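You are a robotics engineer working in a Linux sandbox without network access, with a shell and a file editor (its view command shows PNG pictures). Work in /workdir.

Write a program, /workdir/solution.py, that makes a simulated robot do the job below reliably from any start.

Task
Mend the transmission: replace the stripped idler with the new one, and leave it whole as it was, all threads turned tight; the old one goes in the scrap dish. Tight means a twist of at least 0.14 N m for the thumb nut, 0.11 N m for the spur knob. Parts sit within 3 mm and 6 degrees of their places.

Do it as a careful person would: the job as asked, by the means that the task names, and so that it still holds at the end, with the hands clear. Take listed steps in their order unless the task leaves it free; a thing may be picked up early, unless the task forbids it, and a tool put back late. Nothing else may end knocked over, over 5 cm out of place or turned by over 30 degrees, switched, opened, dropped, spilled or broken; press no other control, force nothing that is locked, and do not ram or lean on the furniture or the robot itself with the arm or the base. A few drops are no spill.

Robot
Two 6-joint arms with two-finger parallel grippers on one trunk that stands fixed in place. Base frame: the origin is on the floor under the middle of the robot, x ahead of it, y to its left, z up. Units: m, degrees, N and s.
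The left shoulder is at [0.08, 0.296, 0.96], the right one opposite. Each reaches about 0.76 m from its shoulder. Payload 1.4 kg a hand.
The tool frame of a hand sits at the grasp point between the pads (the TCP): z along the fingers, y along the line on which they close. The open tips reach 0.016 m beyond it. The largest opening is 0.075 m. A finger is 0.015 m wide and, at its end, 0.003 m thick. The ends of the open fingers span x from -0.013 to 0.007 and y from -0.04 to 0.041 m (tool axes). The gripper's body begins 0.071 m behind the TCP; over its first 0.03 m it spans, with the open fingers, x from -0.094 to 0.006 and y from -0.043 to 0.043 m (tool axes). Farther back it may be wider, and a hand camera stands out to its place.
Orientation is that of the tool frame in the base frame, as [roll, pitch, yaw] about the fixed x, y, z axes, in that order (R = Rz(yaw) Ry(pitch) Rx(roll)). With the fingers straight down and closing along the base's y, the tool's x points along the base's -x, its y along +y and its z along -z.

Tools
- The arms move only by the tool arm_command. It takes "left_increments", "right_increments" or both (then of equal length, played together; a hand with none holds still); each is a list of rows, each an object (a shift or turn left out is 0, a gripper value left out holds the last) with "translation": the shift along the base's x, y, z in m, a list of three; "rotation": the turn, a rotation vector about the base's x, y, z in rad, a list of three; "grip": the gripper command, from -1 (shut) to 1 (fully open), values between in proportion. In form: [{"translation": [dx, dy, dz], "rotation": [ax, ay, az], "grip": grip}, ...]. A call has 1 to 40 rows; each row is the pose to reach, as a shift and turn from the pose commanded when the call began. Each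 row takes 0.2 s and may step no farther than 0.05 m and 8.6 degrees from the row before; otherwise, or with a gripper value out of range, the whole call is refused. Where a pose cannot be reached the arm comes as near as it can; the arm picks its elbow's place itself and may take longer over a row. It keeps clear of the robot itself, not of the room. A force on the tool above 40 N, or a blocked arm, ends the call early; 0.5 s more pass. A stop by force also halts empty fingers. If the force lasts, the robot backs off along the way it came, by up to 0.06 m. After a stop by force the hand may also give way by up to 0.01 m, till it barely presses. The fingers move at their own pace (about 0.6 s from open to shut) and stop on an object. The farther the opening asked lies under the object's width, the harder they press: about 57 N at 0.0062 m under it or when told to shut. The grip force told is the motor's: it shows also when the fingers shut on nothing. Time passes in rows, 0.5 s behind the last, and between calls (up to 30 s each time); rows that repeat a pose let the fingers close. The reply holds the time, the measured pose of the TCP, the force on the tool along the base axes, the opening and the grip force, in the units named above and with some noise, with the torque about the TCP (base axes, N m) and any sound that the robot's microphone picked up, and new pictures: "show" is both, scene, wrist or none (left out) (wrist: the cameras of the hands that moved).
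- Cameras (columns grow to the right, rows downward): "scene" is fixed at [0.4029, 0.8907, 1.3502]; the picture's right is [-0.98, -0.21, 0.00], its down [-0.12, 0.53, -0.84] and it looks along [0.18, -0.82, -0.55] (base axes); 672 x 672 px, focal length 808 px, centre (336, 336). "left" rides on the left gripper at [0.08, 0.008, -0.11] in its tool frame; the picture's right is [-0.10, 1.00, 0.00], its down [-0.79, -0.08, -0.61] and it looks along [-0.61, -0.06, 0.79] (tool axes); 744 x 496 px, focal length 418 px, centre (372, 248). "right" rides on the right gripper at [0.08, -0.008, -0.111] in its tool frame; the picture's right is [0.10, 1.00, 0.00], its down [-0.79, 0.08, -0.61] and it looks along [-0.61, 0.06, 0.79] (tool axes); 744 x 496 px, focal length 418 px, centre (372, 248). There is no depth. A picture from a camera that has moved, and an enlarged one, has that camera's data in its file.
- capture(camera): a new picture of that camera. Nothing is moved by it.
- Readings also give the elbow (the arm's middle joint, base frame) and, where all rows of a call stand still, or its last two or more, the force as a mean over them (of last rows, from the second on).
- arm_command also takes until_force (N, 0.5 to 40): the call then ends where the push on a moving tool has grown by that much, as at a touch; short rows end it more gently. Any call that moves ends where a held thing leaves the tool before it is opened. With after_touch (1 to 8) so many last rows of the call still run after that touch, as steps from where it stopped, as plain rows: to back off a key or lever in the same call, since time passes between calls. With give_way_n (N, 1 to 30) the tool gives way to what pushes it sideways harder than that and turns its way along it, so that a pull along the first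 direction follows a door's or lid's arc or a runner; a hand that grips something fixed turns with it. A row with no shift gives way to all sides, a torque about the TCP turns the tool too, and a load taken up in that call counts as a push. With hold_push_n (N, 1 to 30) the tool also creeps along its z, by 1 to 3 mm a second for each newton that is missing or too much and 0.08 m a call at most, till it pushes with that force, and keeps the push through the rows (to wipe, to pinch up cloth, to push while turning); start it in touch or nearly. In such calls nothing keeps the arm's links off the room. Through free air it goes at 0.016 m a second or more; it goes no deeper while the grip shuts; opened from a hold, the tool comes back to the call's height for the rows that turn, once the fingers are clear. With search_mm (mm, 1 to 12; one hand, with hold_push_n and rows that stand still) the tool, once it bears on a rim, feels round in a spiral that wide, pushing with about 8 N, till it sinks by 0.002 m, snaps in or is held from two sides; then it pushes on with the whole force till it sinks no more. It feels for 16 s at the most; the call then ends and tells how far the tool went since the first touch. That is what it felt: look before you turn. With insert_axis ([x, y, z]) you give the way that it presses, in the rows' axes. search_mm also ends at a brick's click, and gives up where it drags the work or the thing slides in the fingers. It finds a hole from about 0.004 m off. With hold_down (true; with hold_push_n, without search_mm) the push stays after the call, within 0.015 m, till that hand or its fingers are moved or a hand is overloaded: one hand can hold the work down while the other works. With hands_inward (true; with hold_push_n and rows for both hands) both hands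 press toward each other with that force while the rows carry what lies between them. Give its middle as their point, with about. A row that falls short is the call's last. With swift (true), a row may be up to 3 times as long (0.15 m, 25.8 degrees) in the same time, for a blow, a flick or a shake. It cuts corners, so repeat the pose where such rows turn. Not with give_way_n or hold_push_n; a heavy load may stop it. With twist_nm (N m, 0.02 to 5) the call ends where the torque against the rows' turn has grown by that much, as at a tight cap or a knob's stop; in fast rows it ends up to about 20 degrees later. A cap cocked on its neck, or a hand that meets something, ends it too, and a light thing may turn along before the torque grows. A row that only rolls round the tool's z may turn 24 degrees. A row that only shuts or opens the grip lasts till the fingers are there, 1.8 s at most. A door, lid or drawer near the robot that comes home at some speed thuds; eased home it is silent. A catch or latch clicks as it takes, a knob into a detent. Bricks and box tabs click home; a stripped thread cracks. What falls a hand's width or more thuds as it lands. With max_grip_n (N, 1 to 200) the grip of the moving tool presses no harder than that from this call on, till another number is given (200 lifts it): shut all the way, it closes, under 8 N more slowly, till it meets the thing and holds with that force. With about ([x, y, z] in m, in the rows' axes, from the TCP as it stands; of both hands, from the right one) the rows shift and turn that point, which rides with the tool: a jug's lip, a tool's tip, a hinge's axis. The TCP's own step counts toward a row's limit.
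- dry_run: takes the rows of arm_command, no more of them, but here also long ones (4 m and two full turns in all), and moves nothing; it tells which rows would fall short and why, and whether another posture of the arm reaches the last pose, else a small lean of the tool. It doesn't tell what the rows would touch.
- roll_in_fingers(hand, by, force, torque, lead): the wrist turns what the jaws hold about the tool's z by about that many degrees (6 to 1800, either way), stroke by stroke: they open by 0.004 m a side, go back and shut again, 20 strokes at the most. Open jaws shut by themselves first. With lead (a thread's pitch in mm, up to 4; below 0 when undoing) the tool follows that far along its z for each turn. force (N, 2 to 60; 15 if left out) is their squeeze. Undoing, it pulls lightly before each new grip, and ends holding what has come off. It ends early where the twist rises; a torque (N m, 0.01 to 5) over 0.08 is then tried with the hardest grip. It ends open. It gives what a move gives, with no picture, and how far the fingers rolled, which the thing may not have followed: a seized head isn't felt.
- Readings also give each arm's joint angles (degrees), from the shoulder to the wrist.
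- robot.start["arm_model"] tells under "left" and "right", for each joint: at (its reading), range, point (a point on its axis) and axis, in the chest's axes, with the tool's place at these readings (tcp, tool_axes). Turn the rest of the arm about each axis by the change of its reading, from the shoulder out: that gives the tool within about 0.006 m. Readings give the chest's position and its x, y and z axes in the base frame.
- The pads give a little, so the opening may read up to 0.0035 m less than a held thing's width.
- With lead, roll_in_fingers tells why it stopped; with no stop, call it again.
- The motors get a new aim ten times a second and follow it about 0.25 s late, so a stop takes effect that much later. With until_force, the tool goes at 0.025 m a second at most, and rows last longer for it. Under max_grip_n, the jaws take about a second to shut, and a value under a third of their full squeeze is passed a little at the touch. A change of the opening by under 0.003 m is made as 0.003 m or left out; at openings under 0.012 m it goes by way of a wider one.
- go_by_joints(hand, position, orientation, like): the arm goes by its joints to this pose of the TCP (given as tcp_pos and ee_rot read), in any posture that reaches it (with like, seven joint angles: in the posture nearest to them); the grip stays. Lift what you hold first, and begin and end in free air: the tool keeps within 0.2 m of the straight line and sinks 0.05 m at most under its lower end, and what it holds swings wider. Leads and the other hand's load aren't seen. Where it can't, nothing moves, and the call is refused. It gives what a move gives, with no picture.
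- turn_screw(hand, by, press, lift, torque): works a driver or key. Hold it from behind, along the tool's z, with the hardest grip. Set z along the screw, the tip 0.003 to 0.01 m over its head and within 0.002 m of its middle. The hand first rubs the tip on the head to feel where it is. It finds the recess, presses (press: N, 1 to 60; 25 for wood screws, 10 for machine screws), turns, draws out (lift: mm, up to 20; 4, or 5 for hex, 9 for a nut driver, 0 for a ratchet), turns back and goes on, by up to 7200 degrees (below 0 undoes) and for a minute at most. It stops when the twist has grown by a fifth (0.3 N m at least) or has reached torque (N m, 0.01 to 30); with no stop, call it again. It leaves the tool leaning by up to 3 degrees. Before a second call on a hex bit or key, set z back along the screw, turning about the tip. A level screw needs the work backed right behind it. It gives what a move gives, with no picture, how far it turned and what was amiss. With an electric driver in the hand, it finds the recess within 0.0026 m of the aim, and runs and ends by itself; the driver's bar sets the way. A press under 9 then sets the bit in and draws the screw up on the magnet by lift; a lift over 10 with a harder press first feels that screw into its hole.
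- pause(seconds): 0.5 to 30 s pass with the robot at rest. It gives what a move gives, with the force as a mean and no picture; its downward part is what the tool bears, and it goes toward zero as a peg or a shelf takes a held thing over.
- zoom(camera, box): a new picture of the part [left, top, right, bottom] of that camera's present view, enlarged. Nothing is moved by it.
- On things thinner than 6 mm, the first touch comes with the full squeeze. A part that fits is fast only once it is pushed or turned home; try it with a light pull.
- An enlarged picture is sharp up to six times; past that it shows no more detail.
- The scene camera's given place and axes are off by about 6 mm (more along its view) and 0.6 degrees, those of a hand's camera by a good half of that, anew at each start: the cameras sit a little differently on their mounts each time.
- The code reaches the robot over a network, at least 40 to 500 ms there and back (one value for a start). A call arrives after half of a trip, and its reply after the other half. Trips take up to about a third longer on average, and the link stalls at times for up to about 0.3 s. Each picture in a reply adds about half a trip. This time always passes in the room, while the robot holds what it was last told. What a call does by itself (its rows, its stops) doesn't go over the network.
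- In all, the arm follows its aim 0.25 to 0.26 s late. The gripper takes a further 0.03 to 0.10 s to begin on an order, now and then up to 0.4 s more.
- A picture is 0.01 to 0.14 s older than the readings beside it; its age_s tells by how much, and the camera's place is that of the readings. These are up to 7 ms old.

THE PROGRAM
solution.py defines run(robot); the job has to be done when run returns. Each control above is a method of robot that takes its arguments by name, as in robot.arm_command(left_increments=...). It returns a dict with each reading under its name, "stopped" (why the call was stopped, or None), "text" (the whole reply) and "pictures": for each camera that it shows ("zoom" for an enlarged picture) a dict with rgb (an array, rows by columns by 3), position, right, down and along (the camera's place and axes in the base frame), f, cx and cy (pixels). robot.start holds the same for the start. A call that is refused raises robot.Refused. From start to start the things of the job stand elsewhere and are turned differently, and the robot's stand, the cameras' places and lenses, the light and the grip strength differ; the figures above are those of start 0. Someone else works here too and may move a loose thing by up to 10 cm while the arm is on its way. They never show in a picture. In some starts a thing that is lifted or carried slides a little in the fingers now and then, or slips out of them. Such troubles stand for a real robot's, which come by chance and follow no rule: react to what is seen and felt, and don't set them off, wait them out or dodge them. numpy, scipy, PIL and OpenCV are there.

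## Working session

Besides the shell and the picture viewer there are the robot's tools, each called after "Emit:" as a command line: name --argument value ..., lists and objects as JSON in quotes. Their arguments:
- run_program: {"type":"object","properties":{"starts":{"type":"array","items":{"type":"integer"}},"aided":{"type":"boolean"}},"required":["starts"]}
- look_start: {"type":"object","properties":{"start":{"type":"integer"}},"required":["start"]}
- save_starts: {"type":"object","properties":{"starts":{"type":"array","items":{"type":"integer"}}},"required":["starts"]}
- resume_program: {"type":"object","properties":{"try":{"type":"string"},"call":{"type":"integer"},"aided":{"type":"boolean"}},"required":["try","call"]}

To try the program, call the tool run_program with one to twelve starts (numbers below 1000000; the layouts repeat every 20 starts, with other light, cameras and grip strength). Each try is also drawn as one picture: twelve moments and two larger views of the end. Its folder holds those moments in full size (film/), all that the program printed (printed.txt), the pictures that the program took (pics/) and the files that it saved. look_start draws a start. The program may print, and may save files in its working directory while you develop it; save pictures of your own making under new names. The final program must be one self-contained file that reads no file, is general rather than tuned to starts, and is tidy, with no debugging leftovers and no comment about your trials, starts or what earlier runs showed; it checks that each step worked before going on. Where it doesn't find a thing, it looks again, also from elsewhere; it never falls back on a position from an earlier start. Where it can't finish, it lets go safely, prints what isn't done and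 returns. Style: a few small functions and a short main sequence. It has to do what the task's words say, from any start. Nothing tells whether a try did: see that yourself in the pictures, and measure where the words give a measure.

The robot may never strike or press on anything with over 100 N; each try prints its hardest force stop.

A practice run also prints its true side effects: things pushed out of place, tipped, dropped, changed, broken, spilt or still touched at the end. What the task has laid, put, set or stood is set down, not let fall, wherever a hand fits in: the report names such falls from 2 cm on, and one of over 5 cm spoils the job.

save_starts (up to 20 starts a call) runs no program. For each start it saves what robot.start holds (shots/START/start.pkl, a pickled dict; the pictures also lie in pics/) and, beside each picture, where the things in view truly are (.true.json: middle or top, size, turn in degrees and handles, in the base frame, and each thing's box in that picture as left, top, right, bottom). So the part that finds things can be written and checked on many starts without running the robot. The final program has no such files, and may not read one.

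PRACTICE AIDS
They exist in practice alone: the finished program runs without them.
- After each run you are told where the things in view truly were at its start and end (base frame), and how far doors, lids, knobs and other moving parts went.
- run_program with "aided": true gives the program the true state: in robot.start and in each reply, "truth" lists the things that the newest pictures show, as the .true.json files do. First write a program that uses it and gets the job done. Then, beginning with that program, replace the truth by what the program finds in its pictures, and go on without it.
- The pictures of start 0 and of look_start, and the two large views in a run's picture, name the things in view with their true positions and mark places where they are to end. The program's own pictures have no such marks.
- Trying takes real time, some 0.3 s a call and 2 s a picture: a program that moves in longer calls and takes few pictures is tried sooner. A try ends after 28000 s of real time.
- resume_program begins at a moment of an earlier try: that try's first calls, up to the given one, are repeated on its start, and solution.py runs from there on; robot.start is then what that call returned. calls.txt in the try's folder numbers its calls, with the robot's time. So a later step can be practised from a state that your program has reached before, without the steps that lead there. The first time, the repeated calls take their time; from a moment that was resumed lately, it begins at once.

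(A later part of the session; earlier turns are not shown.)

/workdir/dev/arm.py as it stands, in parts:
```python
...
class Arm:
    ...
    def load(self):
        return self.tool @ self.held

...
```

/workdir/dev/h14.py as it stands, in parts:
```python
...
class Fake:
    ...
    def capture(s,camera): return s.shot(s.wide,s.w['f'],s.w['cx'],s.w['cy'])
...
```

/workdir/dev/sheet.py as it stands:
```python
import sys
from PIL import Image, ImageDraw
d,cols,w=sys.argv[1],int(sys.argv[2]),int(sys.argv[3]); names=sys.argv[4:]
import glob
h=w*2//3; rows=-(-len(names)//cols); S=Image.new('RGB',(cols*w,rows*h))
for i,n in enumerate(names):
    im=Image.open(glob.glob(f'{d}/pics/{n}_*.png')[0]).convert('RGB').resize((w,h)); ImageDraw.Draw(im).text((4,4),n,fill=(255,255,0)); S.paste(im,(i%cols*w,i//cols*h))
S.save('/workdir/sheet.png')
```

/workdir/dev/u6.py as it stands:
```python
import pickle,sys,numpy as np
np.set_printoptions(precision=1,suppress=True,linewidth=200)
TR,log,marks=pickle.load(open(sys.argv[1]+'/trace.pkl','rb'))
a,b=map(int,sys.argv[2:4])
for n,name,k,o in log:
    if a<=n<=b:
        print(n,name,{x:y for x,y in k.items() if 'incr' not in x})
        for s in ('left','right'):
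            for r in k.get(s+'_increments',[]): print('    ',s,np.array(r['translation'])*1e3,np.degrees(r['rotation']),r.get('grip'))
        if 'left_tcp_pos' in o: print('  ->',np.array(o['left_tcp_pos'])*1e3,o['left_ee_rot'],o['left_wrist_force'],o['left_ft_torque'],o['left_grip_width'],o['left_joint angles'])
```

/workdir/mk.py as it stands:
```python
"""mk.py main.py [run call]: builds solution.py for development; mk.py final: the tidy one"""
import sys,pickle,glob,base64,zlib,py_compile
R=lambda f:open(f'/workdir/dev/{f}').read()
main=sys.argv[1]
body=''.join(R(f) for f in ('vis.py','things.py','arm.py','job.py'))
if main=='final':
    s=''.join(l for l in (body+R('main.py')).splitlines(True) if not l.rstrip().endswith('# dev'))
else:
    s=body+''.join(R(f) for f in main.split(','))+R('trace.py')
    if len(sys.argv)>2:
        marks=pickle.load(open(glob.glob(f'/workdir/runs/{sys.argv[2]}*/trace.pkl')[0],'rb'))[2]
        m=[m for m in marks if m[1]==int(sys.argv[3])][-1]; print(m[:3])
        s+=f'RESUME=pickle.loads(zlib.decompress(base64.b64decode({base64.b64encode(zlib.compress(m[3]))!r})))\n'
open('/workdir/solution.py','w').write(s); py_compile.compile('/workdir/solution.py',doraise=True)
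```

View /workdir/runs/059_start156/film.png

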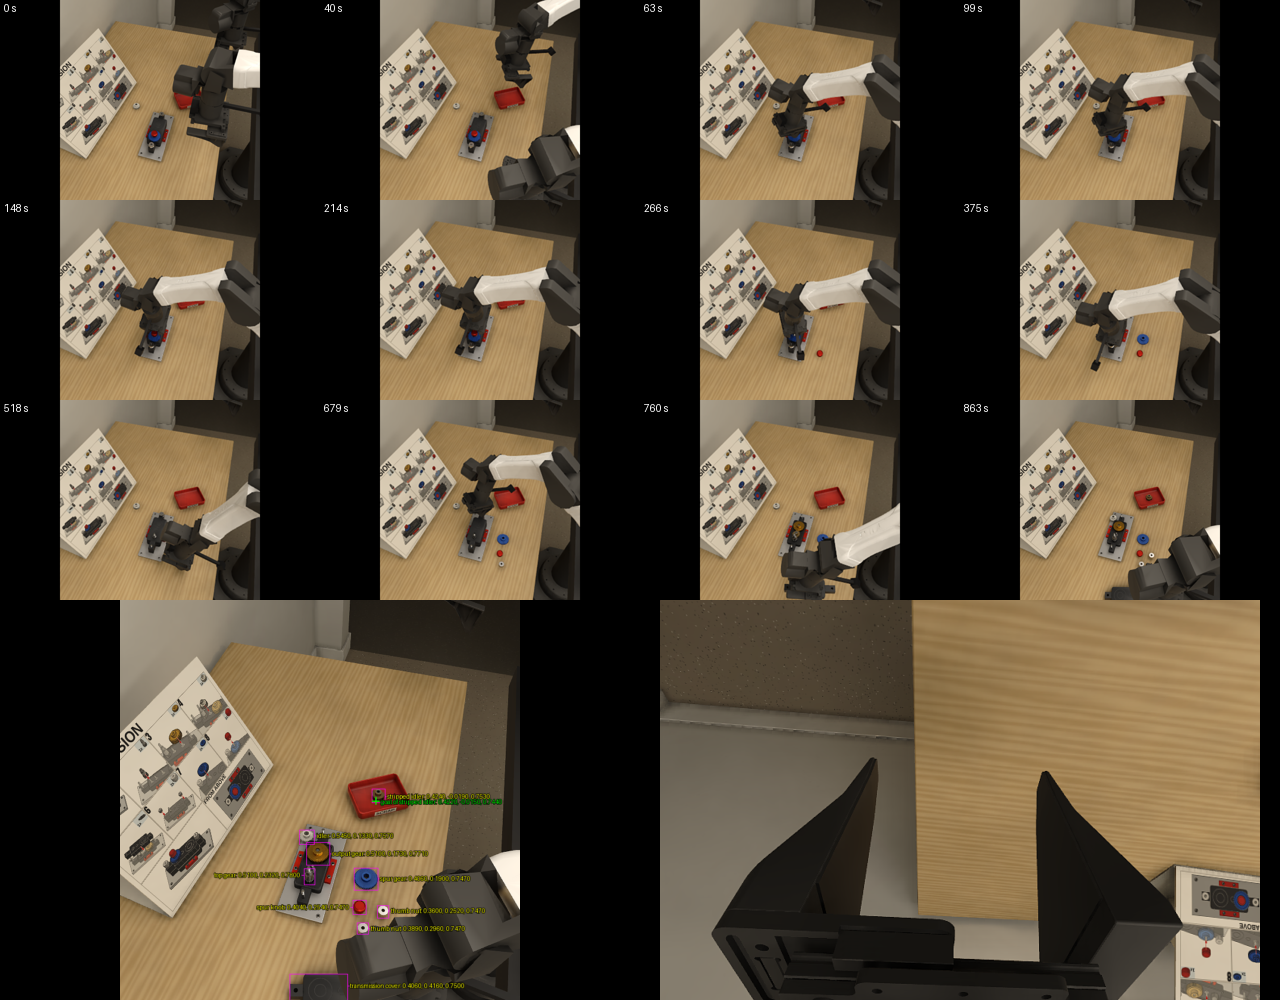

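View /workdir/runs/059_start158/film.png

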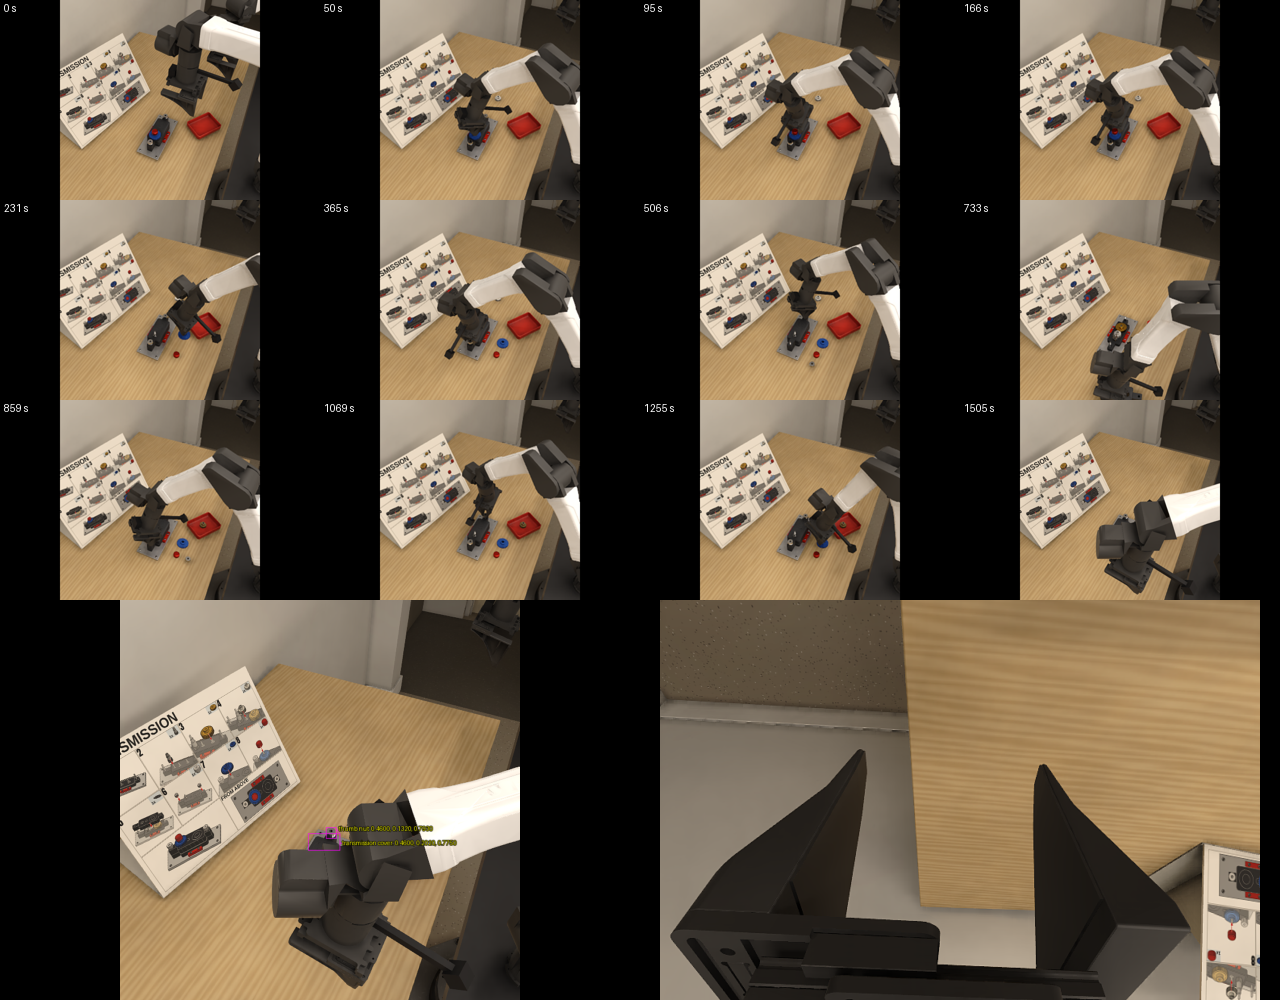

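```bash
cd /workdir; ls runs/059_start156 runs/059_start156/pics | tr '\n' ' '; tail -75 runs/059_start156/calls.txt | cut -c1-200
```

```text
runs/059_start156: calls.txt film film.png pics printed.txt solution.py  runs/059_start156/pics: 000_left.json 000_left.png 000_right.json 000_right.png 000_scene.json 000_scene.png 004_left.json 004_left.png 006_left.json 006_left.png 009_left.json 009_left.png 011_left.json 011_left.png 014_left.json 014_left.png 018_right.json 018_right.png 020_right.json 020_right.png 023_right.json 023_right.png 025_right.json 025_right.png 026_zoom.json 026_zoom.png 029_right.json 029_right.png 033_left.json 033_left.png 034_zoom.json 034_zoom.png 118_zoom.json 118_zoom.png 119_left.json 119_left.png 134_left.json 134_left.png 135_zoom.json 135_zoom.png 146_zoom.json 146_zoom.png 147_left.json 147_left.png 161_left.json 161_left.png 164_left.json 164_left.png 165_zoom.json 165_zoom.png 246_zoom.json 246_zoom.png 247_left.json 247_left.png 261_left.json 261_left.png 262_zoom.json 262_zoom.png 342_zoom.json 342_zoom.png 343_left.json 343_left.png 355_left.json 355_left.png 356_zoom.json 356_zoom.png 366_zoom.json 366_zoom.png 367_left.json 367_left.png 379_left.json 379_left.png 381_left.json 381_left.png 382_zoom.json 382_zoom.png 391_zoom.json 391_zoom.png 392_left.json 392_left.png 404_zoom.json 404_zoom.png 406_zoom.json 406_zoom.png 408_zoom.json 408_zoom.png 308 746.9 s arm_command
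309 748.5 s arm_command
310 749.6 s arm_command
311 750.7 s arm_command
312 752.5 s arm_command
313 755.8 s arm_command
314 759.9 s arm_command
315 760.3 s zoom
316 760.9 s capture
317 762.9 s arm_command
318 764.2 s arm_command
319 765.6 s arm_command
320 766.9 s arm_command
321 768.2 s arm_command
322 769.5 s arm_command
323 770.8 s arm_command
324 771.9 s arm_command
325 773.6 s arm_command
326 774.7 s arm_command
327 778.7 s arm_command
328 779.1 s capture
329 783.9 s arm_command
330 784.2 s capture
331 784.9 s zoom
332 786.6 s arm_command
333 787.7 s arm_command
334 789.2 s arm_command
335 790.5 s arm_command
336 791.6 s arm_command
337 792.9 s arm_command
338 796.2 s arm_command
339 799.1 s arm_command
340 799.5 s zoom
341 800.5 s capture
342 802.3 s arm_command
343 803.6 s arm_command
344 804.9 s arm_command
345 806.2 s arm_command
346 807.5 s arm_command
347 808.8 s arm_command
348 810.0 s arm_command
349 811.1 s arm_command
350 812.8 s arm_command
351 814.0 s arm_command
352 814.3 s zoom
353 819.0 s arm_command
354 819.4 s zoom
355 821.0 s pause
356 821.4 s zoom
357 823.1 s arm_command
358 824.2 s arm_command
359 825.3 s arm_command
360 826.8 s arm_command
361 828.1 s arm_command
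362 829.2 s arm_command
363 830.5 s arm_command
364 831.7 s arm_command
365 833.0 s arm_command
366 834.8 s arm_command
367 837.0 s arm_command
368 838.7 s arm_command
369 840.7 s arm_command
370 842.5 s arm_command
371 844.2 s arm_command
372 846.0 s arm_command
373 847.6 s arm_command
374 849.3 s arm_command
375 851.0 s arm_command
376 852.2 s arm_command
377 853.5 s arm_command
378 854.8 s arm_command
379 855.9 s arm_command
380 857.6 s arm_command
381 858.8 s arm_command
382 862.7 s arm_command
```

```bash
cd /workdir; python3 dev/sheet.py runs/059_start156 2 700 404 406 408; python3 mk.py main.py; ls runs/059_start156/film
```

```text
00_0s.png
01_40s.png
02_63s.png
03_99s.png
04_148s.png
05_214s.png
06_266s.png
07_375s.png
08_518s.png
09_679s.png
10_760s.png
11_863s.png
```

View /workdir/sheet.png

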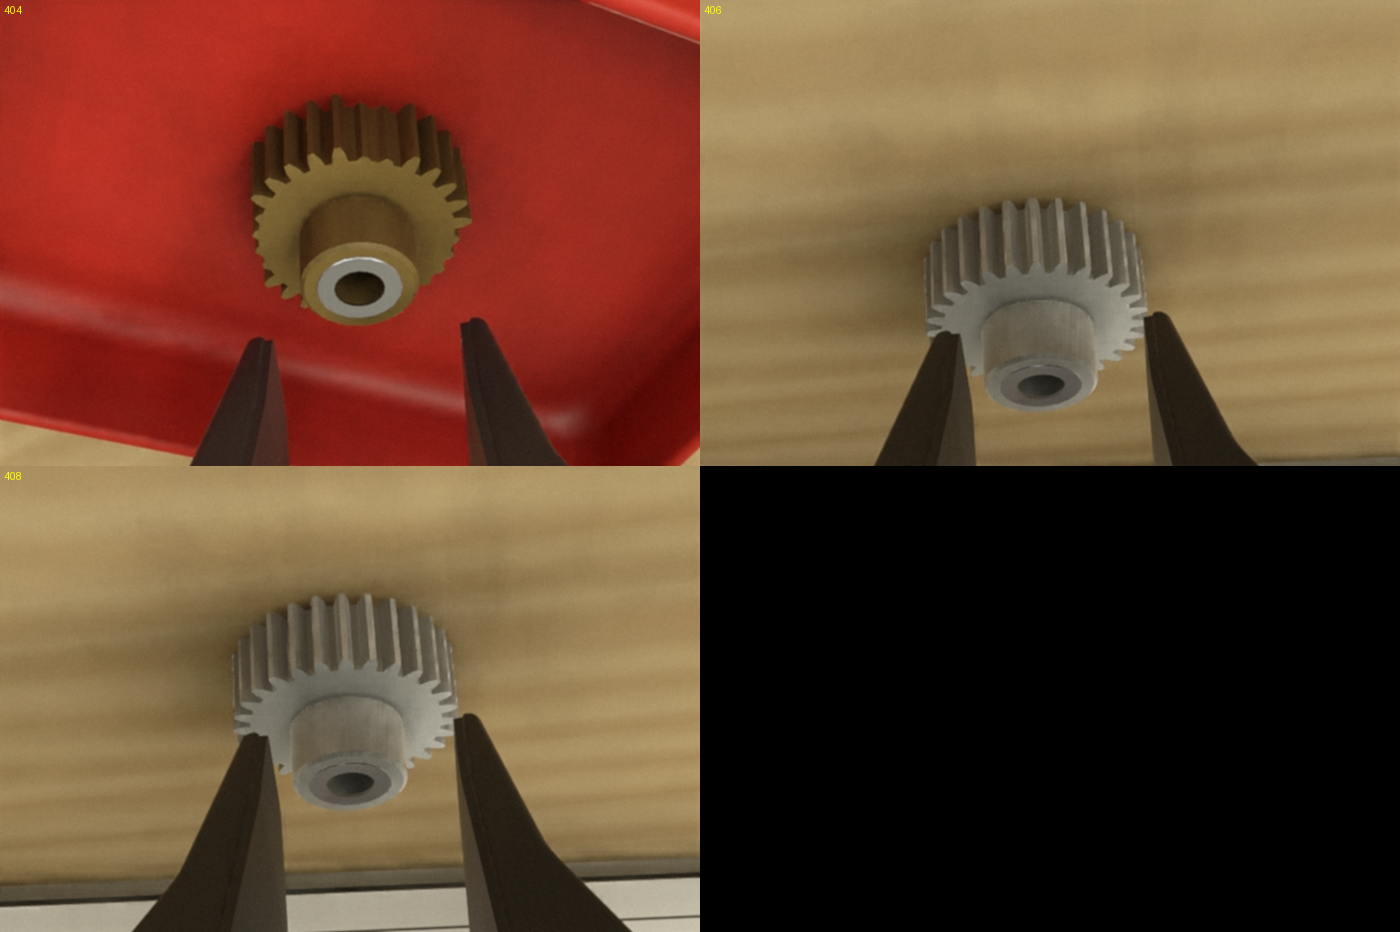

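Emit:
run_program --starts '[156]' --aided true

```text
start 156: the program ran to its end; ended at 1858 s after 802 calls; force stops 0; side effects: none; picture: runs/060_start156/film.png
truly, at the start (base frame, m): idler middle [0.637, 0.087, 0.749], turned -51.0 degrees; transmission cover middle [0.51, 0.202, 0.775], turned -90.0 degrees; spur gear middle [0.51, 0.232, 0.796], turned -90.0 degrees; thumb nut middle [0.51, 0.272, 0.793], turned -90.0 degrees; thumb nut middle [0.51, 0.132, 0.793], turned -90.0 degrees; spur knob middle [0.51, 0.232, 0.81], turned -90.0 degrees; gear scrap top [0.422, -0.015, 0.744], turned -148.0 degrees; scrap dish middle [0.422, -0.015, 0.752], turned -148.0 degrees
truly, at the end (base frame, m): transmission cover middle [0.51, 0.202, 0.775], turned -90.0 degrees; spur gear middle [0.51, 0.233, 0.796], turned -87.0 degrees; thumb nut middle [0.51, 0.272, 0.793], turned -67.0 degrees; thumb nut middle [0.51, 0.132, 0.793], turned 178.0 degrees; spur knob middle [0.51, 0.232, 0.81], turned -149.0 degrees; stripped idler middle [0.424, -0.02, 0.753], turned -33.0 degrees; gear scrap top [0.423, -0.015, 0.744], turned -148.0 degrees
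```

```bash
cd /workdir; cat > solution.py <<'E'
def run(robot):
    print(robot.start['text'])
    robot.capture(camera='scene'); robot.capture(camera='left')
E
grep -n -A14 "pick new idler" runs/060_start156/log.txt | cut -c1-200
```

```text
155:[323] pick new idler left 30 -0.0
156-[325] swing [-2.5  1.6 -1.9]
157-[327] #42 n32 f1325 share 0.89 d [ 5.9 -0.9  3.8] [-0.3 -0.1  0.7]
158-[327] seen new idler [ 5.9 -1.   3.8 -0.3 -0.1 -5.7] err [5.9 0.4 4.3] yaw -51.0 tilt 0
159-[339] grip new idler | l t804 pads [ 135.1 -114.7   22.4] lag [ 1.6 -1.7  2. ] 0.1 F [-1.8  0.5 -0.7] Tz 0.02 w 13.7 sq 52.7
160-[340] == holding new idler
161-[342] #43 n15 f418 share 1.00 d [0.2 1.  0.4] [0.1 0.1 0. ]
162-[343] #44 n32 f1472 share 0.83 d [ 0.  -2.8 -0.2] [ 0.1 -0.6  0.6]
163-[343] in hand new idler [-0.  -2.8 -0.4  0.2 -0.6  0.6] err [0.2 0.  0.6] yaw -140.0 tilt 1
164-[350] #45 n15 f418 share 0.99 d [ 0.1  0.  -0.3] [0.1 0.1 0. ]
165-[352] == over new idler
166-[353]   feel 0 0 [-1.   6.7 38.6] [-1.   6.7 38.6] 16.4 | l t823 pads [-0.7  7.4 57.6] lag [-0.2 -0.5  0.4] -0.1 F [ 1.8 -0.4  0.8] Tz 0.01 w 13.7 sq 53.0
167-[354]   feel 1 0 [-0.4  6.  32. ] [-0.4  6.  32. ] 9.8 | l t824 pads [-0.1  6.7 51. ] lag [-0.2 -1.3 -1.6] -0.1 F [ 9.3  0.2 -1.5] Tz -0.09 w 13.7 sq 53.1
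168-[355]   feel 2 0 [-0.4  7.7 26.3] [-0.4  7.7 26.3] 4.1 | l t826 pads [-0.2  8.4 45.3] lag [-0.5 -0.1 -0.7] -0.2 F [ 8.9 -1.1 -1.7] Tz -0.09 w 13.7 sq 52.6
169-[356]   feel 3 0 [-0.4  5.7 23. ] [-0.4  5.7 23. ] 0.8 | l t828 pads [-0.2  6.4 42. ] lag [-0.8 -1.6  1.7] -0.3 F [8.2 0.6 0.8] Tz 0.02 w 13.7 sq 52.9
```

Emit:
resume_program --try "059_start156" --call 366

```text
start 156: the program ran to its end; ended at 836 s after 2 calls; force stops 1, the hardest at 40 N; side effects: idler gear is still touched; picture: runs/061_start156/film.png
truly, at the start (base frame, m): idler middle [0.637, 0.087, 0.749], turned -51.0 degrees; transmission cover middle [0.51, 0.202, 0.775], turned -90.0 degrees; spur gear middle [0.51, 0.232, 0.796], turned -90.0 degrees; thumb nut middle [0.51, 0.272, 0.793], turned -90.0 degrees; thumb nut middle [0.51, 0.132, 0.793], turned -90.0 degrees; spur knob middle [0.51, 0.232, 0.81], turned -90.0 degrees; gear scrap top [0.422, -0.015, 0.744], turned -148.0 degrees; scrap dish middle [0.422, -0.015, 0.752], turned -148.0 degrees
truly, at the end (base frame, m): top gear middle [0.51, 0.232, 0.78], turned -90.0 degrees; output gear middle [0.51, 0.173, 0.771], turned -90.0 degrees; idler middle [0.576, 0.112, 0.752], turned -51.0 degrees; transmission cover middle [0.406, 0.416, 0.75], turned 15.0 degrees; spur gear middle [0.406, 0.19, 0.747], turned -45.0 degrees; thumb nut middle [0.389, 0.296, 0.747], turned -3.0 degrees; thumb nut middle [0.36, 0.252, 0.747], turned -135.0 degrees; spur knob middle [0.404, 0.254, 0.747], turned -134.0 degrees; stripped idler middle [0.424, -0.019, 0.753], turned -33.0 degrees; gear scrap top [0.422, -0.015, 0.744], turned -148.0 degrees; scrap dish middle [0.422, -0.015, 0.752],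 turned -148.0 degrees; leaflet middle [0.805, 0.149, 0.873], turned -97.0 degrees
t: 834.8
left_tcp_pos: [0.586, 0.0969, 0.7866]
left_ee_rot: [176.3, 20.8, 176.4]
left_wrist_force: [-11.2, 4.7, -0.7]
left_ft_torque: [-0.03, -0.07, 0.05]
left_grip_width: 0.0137
left_grasp_force: 53.5
left_joint angles: [22.7, 74.6, 0.0, 29.7, 57.1, 100.2, 18.1]
left_elbow: [0.313, 0.194, 1.0299]
right_tcp_pos: [0.3008, -0.4626, 0.951]
right_ee_rot: [-178.0, 13.9, -178.3]
right_wrist_force: [0.4, -0.5, -0.5]
right_ft_torque: [0.01, -0.02, -0.01]
right_grip_width: 0.0749
right_grasp_force: 0.0
right_joint angles: [-32.8, 0.6, 0.0, 109.7, 57.0, 83.9, -33.6]
right_elbow: [0.0789, -0.3119, 1.2241]
left joints allow a turn about the tool's z of: [140.0, -100.0]
chest position: [0.0, -0.0, 0.9602]
chest axes: [[1.0, 0.0, 0.0], [0.0, 1.0, 0.0], [0.0, 0.0, 1.0]]
stops so far: 1, the hardest at 40 N
stopped in row 3 (left hand): the force on the tool passed its limit at 40 N (the readings are from after the stop); the commanded pose is now the measured one
```

Emit:
resume_program --try "059_start156" --call 368

```text
start 156: the program ran to its end; ended at 840 s after 2 calls; force stops 3, the hardest at 40 N; side effects: idler gear is still touched; picture: runs/062_start156/film.png
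truly, at the start (base frame, m): idler middle [0.637, 0.087, 0.749], turned -51.0 degrees; transmission cover middle [0.51, 0.202, 0.775], turned -90.0 degrees; spur gear middle [0.51, 0.232, 0.796], turned -90.0 degrees; thumb nut middle [0.51, 0.272, 0.793], turned -90.0 degrees; thumb nut middle [0.51, 0.132, 0.793], turned -90.0 degrees; spur knob middle [0.51, 0.232, 0.81], turned -90.0 degrees; gear scrap top [0.422, -0.015, 0.744], turned -148.0 degrees; scrap dish middle [0.422, -0.015, 0.752], turned -148.0 degrees
truly, at the end (base frame, m): top gear middle [0.51, 0.232, 0.78], turned -90.0 degrees; output gear middle [0.51, 0.173, 0.771], turned -90.0 degrees; idler middle [0.546, 0.124, 0.761], turned -52.0 degrees; transmission cover middle [0.406, 0.416, 0.75], turned 15.0 degrees; spur gear middle [0.406, 0.19, 0.747], turned -45.0 degrees; thumb nut middle [0.389, 0.296, 0.747], turned -3.0 degrees; thumb nut middle [0.36, 0.252, 0.747], turned -135.0 degrees; spur knob middle [0.404, 0.254, 0.747], turned -134.0 degrees; stripped idler middle [0.424, -0.019, 0.753], turned -33.0 degrees; gear scrap top [0.422, -0.015, 0.744], turned -148.0 degrees; scrap dish middle [0.422, -0.015, 0.752], turned -148.0 degrees; leaflet middle [0.805, 0.149, 0.873], turned -97.0 degrees
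t: 838.7
left_tcp_pos: [0.5608, 0.1061, 0.7983]
left_ee_rot: [174.4, 15.3, 175.7]
left_wrist_force: [8.8, -3.9, -0.9]
left_ft_torque: [0.04, 0.07, 0.02]
left_grip_width: 0.0137
left_grasp_force: 53.5
left_joint angles: [22.9, 72.8, 0.0, 30.1, 64.3, 100.2, 18.2]
left_elbow: [0.311, 0.194, 1.0379]
right_tcp_pos: [0.3008, -0.4627, 0.951]
right_ee_rot: [-178.0, 13.9, -178.3]
right_wrist_force: [0.3, -0.5, -0.5]
right_ft_torque: [0.01, -0.03, -0.01]
right_grip_width: 0.0749
right_grasp_force: 0.0
right_joint angles: [-32.8, 0.6, 0.0, 109.7, 57.0, 83.9, -33.6]
right_elbow: [0.0789, -0.3119, 1.2241]
left joints allow a turn about the tool's z of: [140.0, -100.0]
chest position: [-0.0001, -0.0, 0.9602]
chest axes: [[1.0, 0.0, 0.0001], [0.0, 1.0, 0.0], [-0.0001, 0.0, 1.0]]
stops so far: 3, the hardest at 40 N
stopped in row 5 (left hand): the force on the tool passed its limit at 40 N (the readings are from after the stop); the commanded pose is now the measured one
```

Emit:
resume_program --try "059_start156" --call 365

```text
start 156: the program ran to its end; ended at 835 s after 2 calls; force stops 0; side effects: idler gear is still touched; picture: runs/063_start156/film.png
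truly, at the start (base frame, m): idler middle [0.637, 0.087, 0.749], turned -51.0 degrees; transmission cover middle [0.51, 0.202, 0.775], turned -90.0 degrees; spur gear middle [0.51, 0.232, 0.796], turned -90.0 degrees; thumb nut middle [0.51, 0.272, 0.793], turned -90.0 degrees; thumb nut middle [0.51, 0.132, 0.793], turned -90.0 degrees; spur knob middle [0.51, 0.232, 0.81], turned -90.0 degrees; gear scrap top [0.422, -0.015, 0.744], turned -148.0 degrees; scrap dish middle [0.422, -0.015, 0.752], turned -148.0 degrees
truly, at the end (base frame, m): top gear middle [0.51, 0.232, 0.78], turned -90.0 degrees; output gear middle [0.51, 0.173, 0.771], turned -90.0 degrees; idler middle [0.584, 0.109, 0.76], turned -51.0 degrees; transmission cover middle [0.406, 0.416, 0.75], turned 15.0 degrees; spur gear middle [0.406, 0.19, 0.747], turned -45.0 degrees; thumb nut middle [0.389, 0.296, 0.747], turned -3.0 degrees; thumb nut middle [0.36, 0.252, 0.747], turned -135.0 degrees; spur knob middle [0.404, 0.254, 0.747], turned -134.0 degrees; stripped idler middle [0.424, -0.019, 0.753], turned -33.0 degrees; gear scrap top [0.422, -0.015, 0.744], turned -148.0 degrees; scrap dish middle [0.422, -0.015, 0.752], turned -148.0 degrees; leaflet middle [0.805, 0.149, 0.873], turned -97.0 degrees
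t: 833.0
left_tcp_pos: [0.6126, 0.0866, 0.8142]
left_ee_rot: [178.7, 27.4, 177.6]
left_wrist_force: [-35.2, 15.0, -7.4]
left_ft_torque: [-0.05, -0.13, -0.02]
left_grip_width: 0.0137
left_grasp_force: 53.5
left_joint angles: [22.7, 75.1, 0.0, 24.0, 55.5, 100.4, 18.2]
left_elbow: [0.314, 0.194, 1.0279]
left hand out of reach, approached as far as the arm can: row 2 (row 2: the arm is stretched; short by 0.008 m and 0.0 degrees)
right_tcp_pos: [0.3009, -0.4626, 0.951]
right_ee_rot: [-178.0, 13.9, -178.3]
right_wrist_force: [0.4, -0.5, -0.5]
right_ft_torque: [0.01, -0.02, -0.01]
right_grip_width: 0.0749
right_grasp_force: 0.0
right_joint angles: [-32.8, 0.6, 0.0, 109.7, 57.0, 83.9, -33.6]
right_elbow: [0.0789, -0.3119, 1.2241]
left joints allow a turn about the tool's z of: [0.0, -100.0]
chest position: [0.0001, -0.0, 0.9602]
chest axes: [[1.0, 0.0, -0.0001], [0.0, 1.0, 0.0], [0.0001, 0.0, 1.0]]
```

Emit:
resume_program --try "059_start156" --call 364

```text
start 156: the program ran to its end; ended at 833 s after 2 calls; force stops 0; side effects: idler gear is still touched; picture: runs/064_start156/film.png
truly, at the start (base frame, m): idler middle [0.637, 0.087, 0.749], turned -51.0 degrees; transmission cover middle [0.51, 0.202, 0.775], turned -90.0 degrees; spur gear middle [0.51, 0.232, 0.796], turned -90.0 degrees; thumb nut middle [0.51, 0.272, 0.793], turned -90.0 degrees; thumb nut middle [0.51, 0.132, 0.793], turned -90.0 degrees; spur knob middle [0.51, 0.232, 0.81], turned -90.0 degrees; gear scrap top [0.422, -0.015, 0.744], turned -148.0 degrees; scrap dish middle [0.422, -0.015, 0.752], turned -148.0 degrees
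truly, at the end (base frame, m): top gear middle [0.51, 0.232, 0.78], turned -90.0 degrees; output gear middle [0.51, 0.173, 0.771], turned -90.0 degrees; idler middle [0.631, 0.089, 0.771], turned -50.0 degrees; transmission cover middle [0.406, 0.416, 0.75], turned 15.0 degrees; spur gear middle [0.406, 0.19, 0.747], turned -45.0 degrees; thumb nut middle [0.389, 0.296, 0.747], turned -3.0 degrees; thumb nut middle [0.36, 0.252, 0.747], turned -135.0 degrees; spur knob middle [0.404, 0.254, 0.747], turned -134.0 degrees; stripped idler middle [0.424, -0.019, 0.753], turned -33.0 degrees; gear scrap top [0.422, -0.015, 0.744], turned -148.0 degrees; leaflet middle [0.805, 0.149, 0.873], turned -97.0 degrees; scrap dish middle [0.422, -0.015, 0.752], turned -148.0 degrees
t: 831.7
left_tcp_pos: [0.6342, 0.077, 0.806]
left_ee_rot: [-178.5, 33.7, 178.9]
left_wrist_force: [-12.7, 5.6, 0.0]
left_ft_torque: [-0.06, -0.12, -0.02]
left_grip_width: 0.0137
left_grasp_force: 53.5
left_joint angles: [22.7, 71.8, 0.0, 34.4, 41.4, 100.4, 18.2]
left_elbow: [0.31, 0.195, 1.0419]
right_tcp_pos: [0.3008, -0.4628, 0.951]
right_ee_rot: [-178.0, 13.9, -178.3]
right_wrist_force: [0.5, -0.5, -0.4]
right_ft_torque: [0.01, -0.02, -0.01]
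right_grip_width: 0.0749
right_grasp_force: 0.0
right_joint angles: [-32.8, 0.6, 0.0, 109.7, 57.0, 83.9, -33.6]
right_elbow: [0.0789, -0.3119, 1.2241]
left joints allow a turn about the tool's z of: [140.0, -100.0]
chest position: [0.0, -0.0, 0.9602]
chest axes: [[1.0, 0.0, 0.0], [0.0, 1.0, 0.0], [0.0, 0.0, 1.0]]
```

```bash
cd /workdir; python3 dev/u6.py runs/060_start156 324 341 | cut -c1-220; python3 - <<'E'
import pickle,glob
s=pickle.load(open(sorted(glob.glob('/workdir/shots/*/start.pkl'))[0],'rb'))
print(s['arm_model']['left'])
E
grep -l "fell short" runs/*/printed.txt runs/*/log.txt | tr '\n' ' '
```

```text
324 arm_command {}
     left [-0.1  0.1 27.3] [ 0. -0.  0.] None
     left [-0.3  0.3 54.6] [ 0. -0.  0.] None
     left [-0.3  0.3 54.6] [ 0. -0.  0.] -0.41333333333333333
     left [26.4 14.  54.9] [-0.6 -1.1  3.8] None
     left [53.1 27.8 55.2] [-1.2 -2.2  7.5] None
     left [79.7 41.5 55.5] [-1.7 -3.4 11.3] None
     left [106.4  55.3  55.8] [-2.3 -4.5 15.1] None
     left [141.4  73.5  56.1] [-2.8 -6.1 20.1] None
     left [176.3  91.7  56.4] [-3.2 -7.8 25.1] None
     left [211.3 109.9  56.7] [-3.6 -9.4 30.1] None
     left [211.6 109.8  27.9] [-3.6 -9.4 30.1] None
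     left [211.8 109.7  -0.8] [-3.6 -9.4 30.1] None
  -> [624.2  78.  801.3] [-178.8, 33.0, 178.4] [-8.9, 3.7, 1.4] [0.06, 0.15, -0.06] 0.0217 [23.0, 68.5, 0.0, 42.0, 38.0, 100.3, 18.1]
325 zoom {'camera': 'left', 'box': [253, 70, 489, 228]}
326 pause {'seconds': 0.5}
  -> [622.1  79.5 798.3] [-179.1, 32.5, 178.2] [-6.8, 3.4, -0.3] [-0.02, -0.01, -0.01] 0.0217 [23.0, 68.4, 0.0, 42.6, 38.0, 100.3, 18.1]
327 zoom {'camera': 'left', 'box': [250, 82, 485, 238]}
328 arm_command {}
     left [  5.9  -0.9 -13.2] [ 0. -0.  0.] None
  -> [635.3  74.9 795. ] [-178.1, 34.6, 178.9] [-9.3, 3.5, 0.4] [-0.06, -0.03, 0.01] 0.0217 [22.9, 71.2, 0.0, 38.5, 37.0, 100.3, 18.1]
329 arm_command {}
     left [-0.3  1.3 -1.3] [0.1 0.2 0.1] None
  -> [632.7  77.4 788.9] [-178.5, 33.8, 178.7] [5.5, -3.4, -0.3] [0.0, 0.03, -0.03] 0.0217 [22.8, 71.6, 0.0, 38.9, 37.1, 100.3, 18.1]
330 arm_command {}
     left [ 1.1 -0.   2.1] [-0.1 -0.2  0.1] None
  -> [636.1  75.7 797.1] [-178.1, 34.6, 179.0] [-5.1, 1.3, 0.2] [-0.01, -0.06, 0.02] 0.0217 [22.8, 71.4, 0.0, 37.8, 37.6, 100.3, 18.1]
331 arm_command {}
     left [-0.8  0.9 -2.4] [0.1 0.2 0.1] None
  -> [632.1  77.9 786.7] [-178.6, 33.6, 178.7] [3.1, -2.2, 0.3] [0.02, 0.05, 0.01] 0.0217 [22.7, 71.8, 0.0, 38.9, 37.1, 100.3, 18.0]
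332 arm_command {}
     left [ 1.4 -0.3  3.3] [-0.1 -0.3  0.1] None
  -> [638.   74.7 802.2] [-177.8, 35.0, 179.2] [8.4, -3.5, 0.3] [-0.02, 0.08, -0.12] 0.0217 [22.8, 71.3, 0.0, 36.9, 38.1, 100.4, 18.2]
333 arm_command {}
     left [-1.8  1.4 -5.2] [0.3 0.4 0. ] None
  -> [631.8  79.  786.3] [-178.9, 33.5, 178.9] [2.6, -1.2, 0.3] [-0.01, 0.09, -0.01] 0.0217 [22.7, 71.9, 0.0, 38.7, 37.5, 100.6, 18.2]
334 arm_command {}
     left [ 1.6 -0.9  3.5] [-0.3 -0.4 -0.1] None
  -> [635.3  78.4 792.7] [-178.4, 34.1, 179.1] [-4.3, 2.0, 0.1] [-0.06, -0.02, 0.01] 0.0217 [22.6, 71.8, 0.0, 37.7, 37.8, 100.5, 18.2]
335 arm_command {}
     left [ 0.  -0.  -4.3] [-0.  0. -0.] None
     left [ 0.1 -0.  -8.7] [-0.  0. -0.] None
     left [  0.1  -0.  -13. ] [-0.  0. -0.] None
  -> [635.7  78.7 780.3] [-178.4, 34.2, 179.2] [2.6, -1.5, 0.7] [0.01, -0.01, 0.0] 0.0217 [22.6, 72.6, 0.0, 39.0, 35.7, 100.5, 18.2]
336 arm_command {}
     left [-0.5 -0.8  0. ] [-0.  -0.  -0.2] None
  -> [634.7  77.2 781.1] [-178.4, 34.2, 179.0] [9.1, -3.6, -0.6] [-0.04, 0.01, -0.07] 0.0217 [22.8, 72.5, 0.0, 39.0, 35.7, 100.6, 18.2]
337 arm_command {}
     left [ 0.  -0.  -3.5] [ 0. -0. -0.] None
     left [ 0. -0. -7.] [ 0. -0. -0.] None
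  -> [637.3  77.3 780.4] [-178.1, 34.9, 179.3] [6.6, -3.6, 1.5] [0.0, 0.09, -0.03] 0.0217 [22.7, 72.3, 0.0, 39.9, 34.3, 100.5, 18.2]
338 arm_command {}
     left [-0.   0.   6.1] [-0.  0. -0.] None
  -> [636.8  77.4 780.4] [-178.1, 34.8, 179.3] [-4.3, 1.7, 0.2] [0.01, -0.03, 0.02] 0.0217 [22.7, 72.1, 0.0, 40.1, 34.3, 100.5, 18.2]
339 arm_command {'max_grip_n': 50}
     left [0. 0. 0.] [-0. -0.  0.] -1.0
  -> [636.8  77.3 780.9] [-178.1, 34.8, 179.3] [-1.8, 0.5, -0.7] [-0.03, -0.07, 0.02] 0.0137 [22.7, 72.1, 0.0, 40.1, 34.3, 100.5, 18.2]
340 arm_command {}
     left [-0.2  0.1 30. ] [ 0. -0.  0.] None
  -> [633.3  79.9 804.2] [-178.6, 33.8, 179.0] [13.5, -5.7, -2.7] [0.04, 0.07, 0.02] 0.0137 [22.6, 70.6, 0.0, 37.3, 39.7, 100.5, 18.1]
341 arm_command {}
     left [-0.3  0.1 27.3] [ 0. -0.  0.] None
     left [-0.6  0.3 54.7] [ 0. -0.  0.] None
     left [-10.7  10.9  54.7] [ 0.6 -0.3 -7.5] None
     left [-20.8  21.6  54.7] [  1.2  -0.7 -15. ] None
     left [-30.9  32.3  54.7] [  1.9  -1.  -22.6] None
     left [-41.   42.9  54.7] [  2.5  -1.3 -30.1] None
     left [-51.   53.6  54.7] [  3.1  -1.7 -37.6] None
     left [-61.1  64.2  54.7] [  3.7  -2.  -45.1] None
     left [-71.3  74.9  53.9] [  4.3  -2.2 -52.6] None
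     left [-81.6  85.6  53. ] [  4.9  -2.4 -60.1] None
     left [-91.8  96.3  52.2] [  5.5  -2.6 -67.6] None
     left [-102.1  107.    51.3] [  6.1  -2.7 -75.1] None
     left [-112.3  117.7   50.5] [  6.7  -2.9 -82.6] None
     left [-122.5  128.4   49.6] [  7.3  -3.1 -90. ] None
     left [-122.5  128.4   48.2] [  7.3  -3.1 -90. ] None
  -> [510.3 205.5 853.5] [174.0, 31.2, 84.8] [-5.6, 0.9, -0.5] [-0.07, -0.12, 0.0] 0.0137 [5.9, 39.7, 0.0, 80.7, 52.3, 59.1, -85.6]
{'at': [11.91, 8.2, 0.0, 88.69, 84.17, 89.73, 11.93], 'range': [[-148.0, 173.0], [-88.0, 118.0], [0.0, 0.0], [2.0, 175.0], [-88.0, 88.0], [2.0, 178.0], [-118.0, 118.0]], 'point': [[0.06, 0.3, -0.0409], [0.0796, 0.2958, 0.0], [0.0796, 0.2958, 0.0], [0.1164, 0.2881, 0.2613], [0.3615, 0.2364, 0.2914], [0.3988, 0.2285, 0.2167], [0.3594, 0.2367, 0.1822]], 'axis': [[0.0, 0.0, -1.0], [0.2064, 0.9785, 0.0], [0.0, 0.0, 0.0], [0.2064, 0.9785, 0.0], [0.2064, 0.9785, 0.0], [0.9783, -0.2064, -0.0187], [0.0193, 0.0008, 0.9998]], 'slides': [False, False, False, False, False, False, False], 'tcp': [0.3129, 0.2365, 0.052], 'tool_axes': [[-0.9998, -0.0004, 0.0193], [-0.0004, 1.0, -0.0008], [-0.0193, -0.0008, -0.9998]]}
runs/029_start52/printed.txt runs/037_start61/printed.txt runs/037_start62/printed.txt runs/038_start61/printed.txt runs/040_start64/printed.txt runs/041_start75/printed.txt runs/041_start79/printed.txt runs/046_start128/printed.txt runs/057_start140/printed.txt runs/059_start156/printed.txt runs/029_start52/log.txt runs/037_start61/log.txt runs/037_start62/log.txt runs/038_start61/log.txt runs/040_start64/log.txt runs/041_start75/log.txt runs/041_start79/log.txt runs/057_start140/log.txt 
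```

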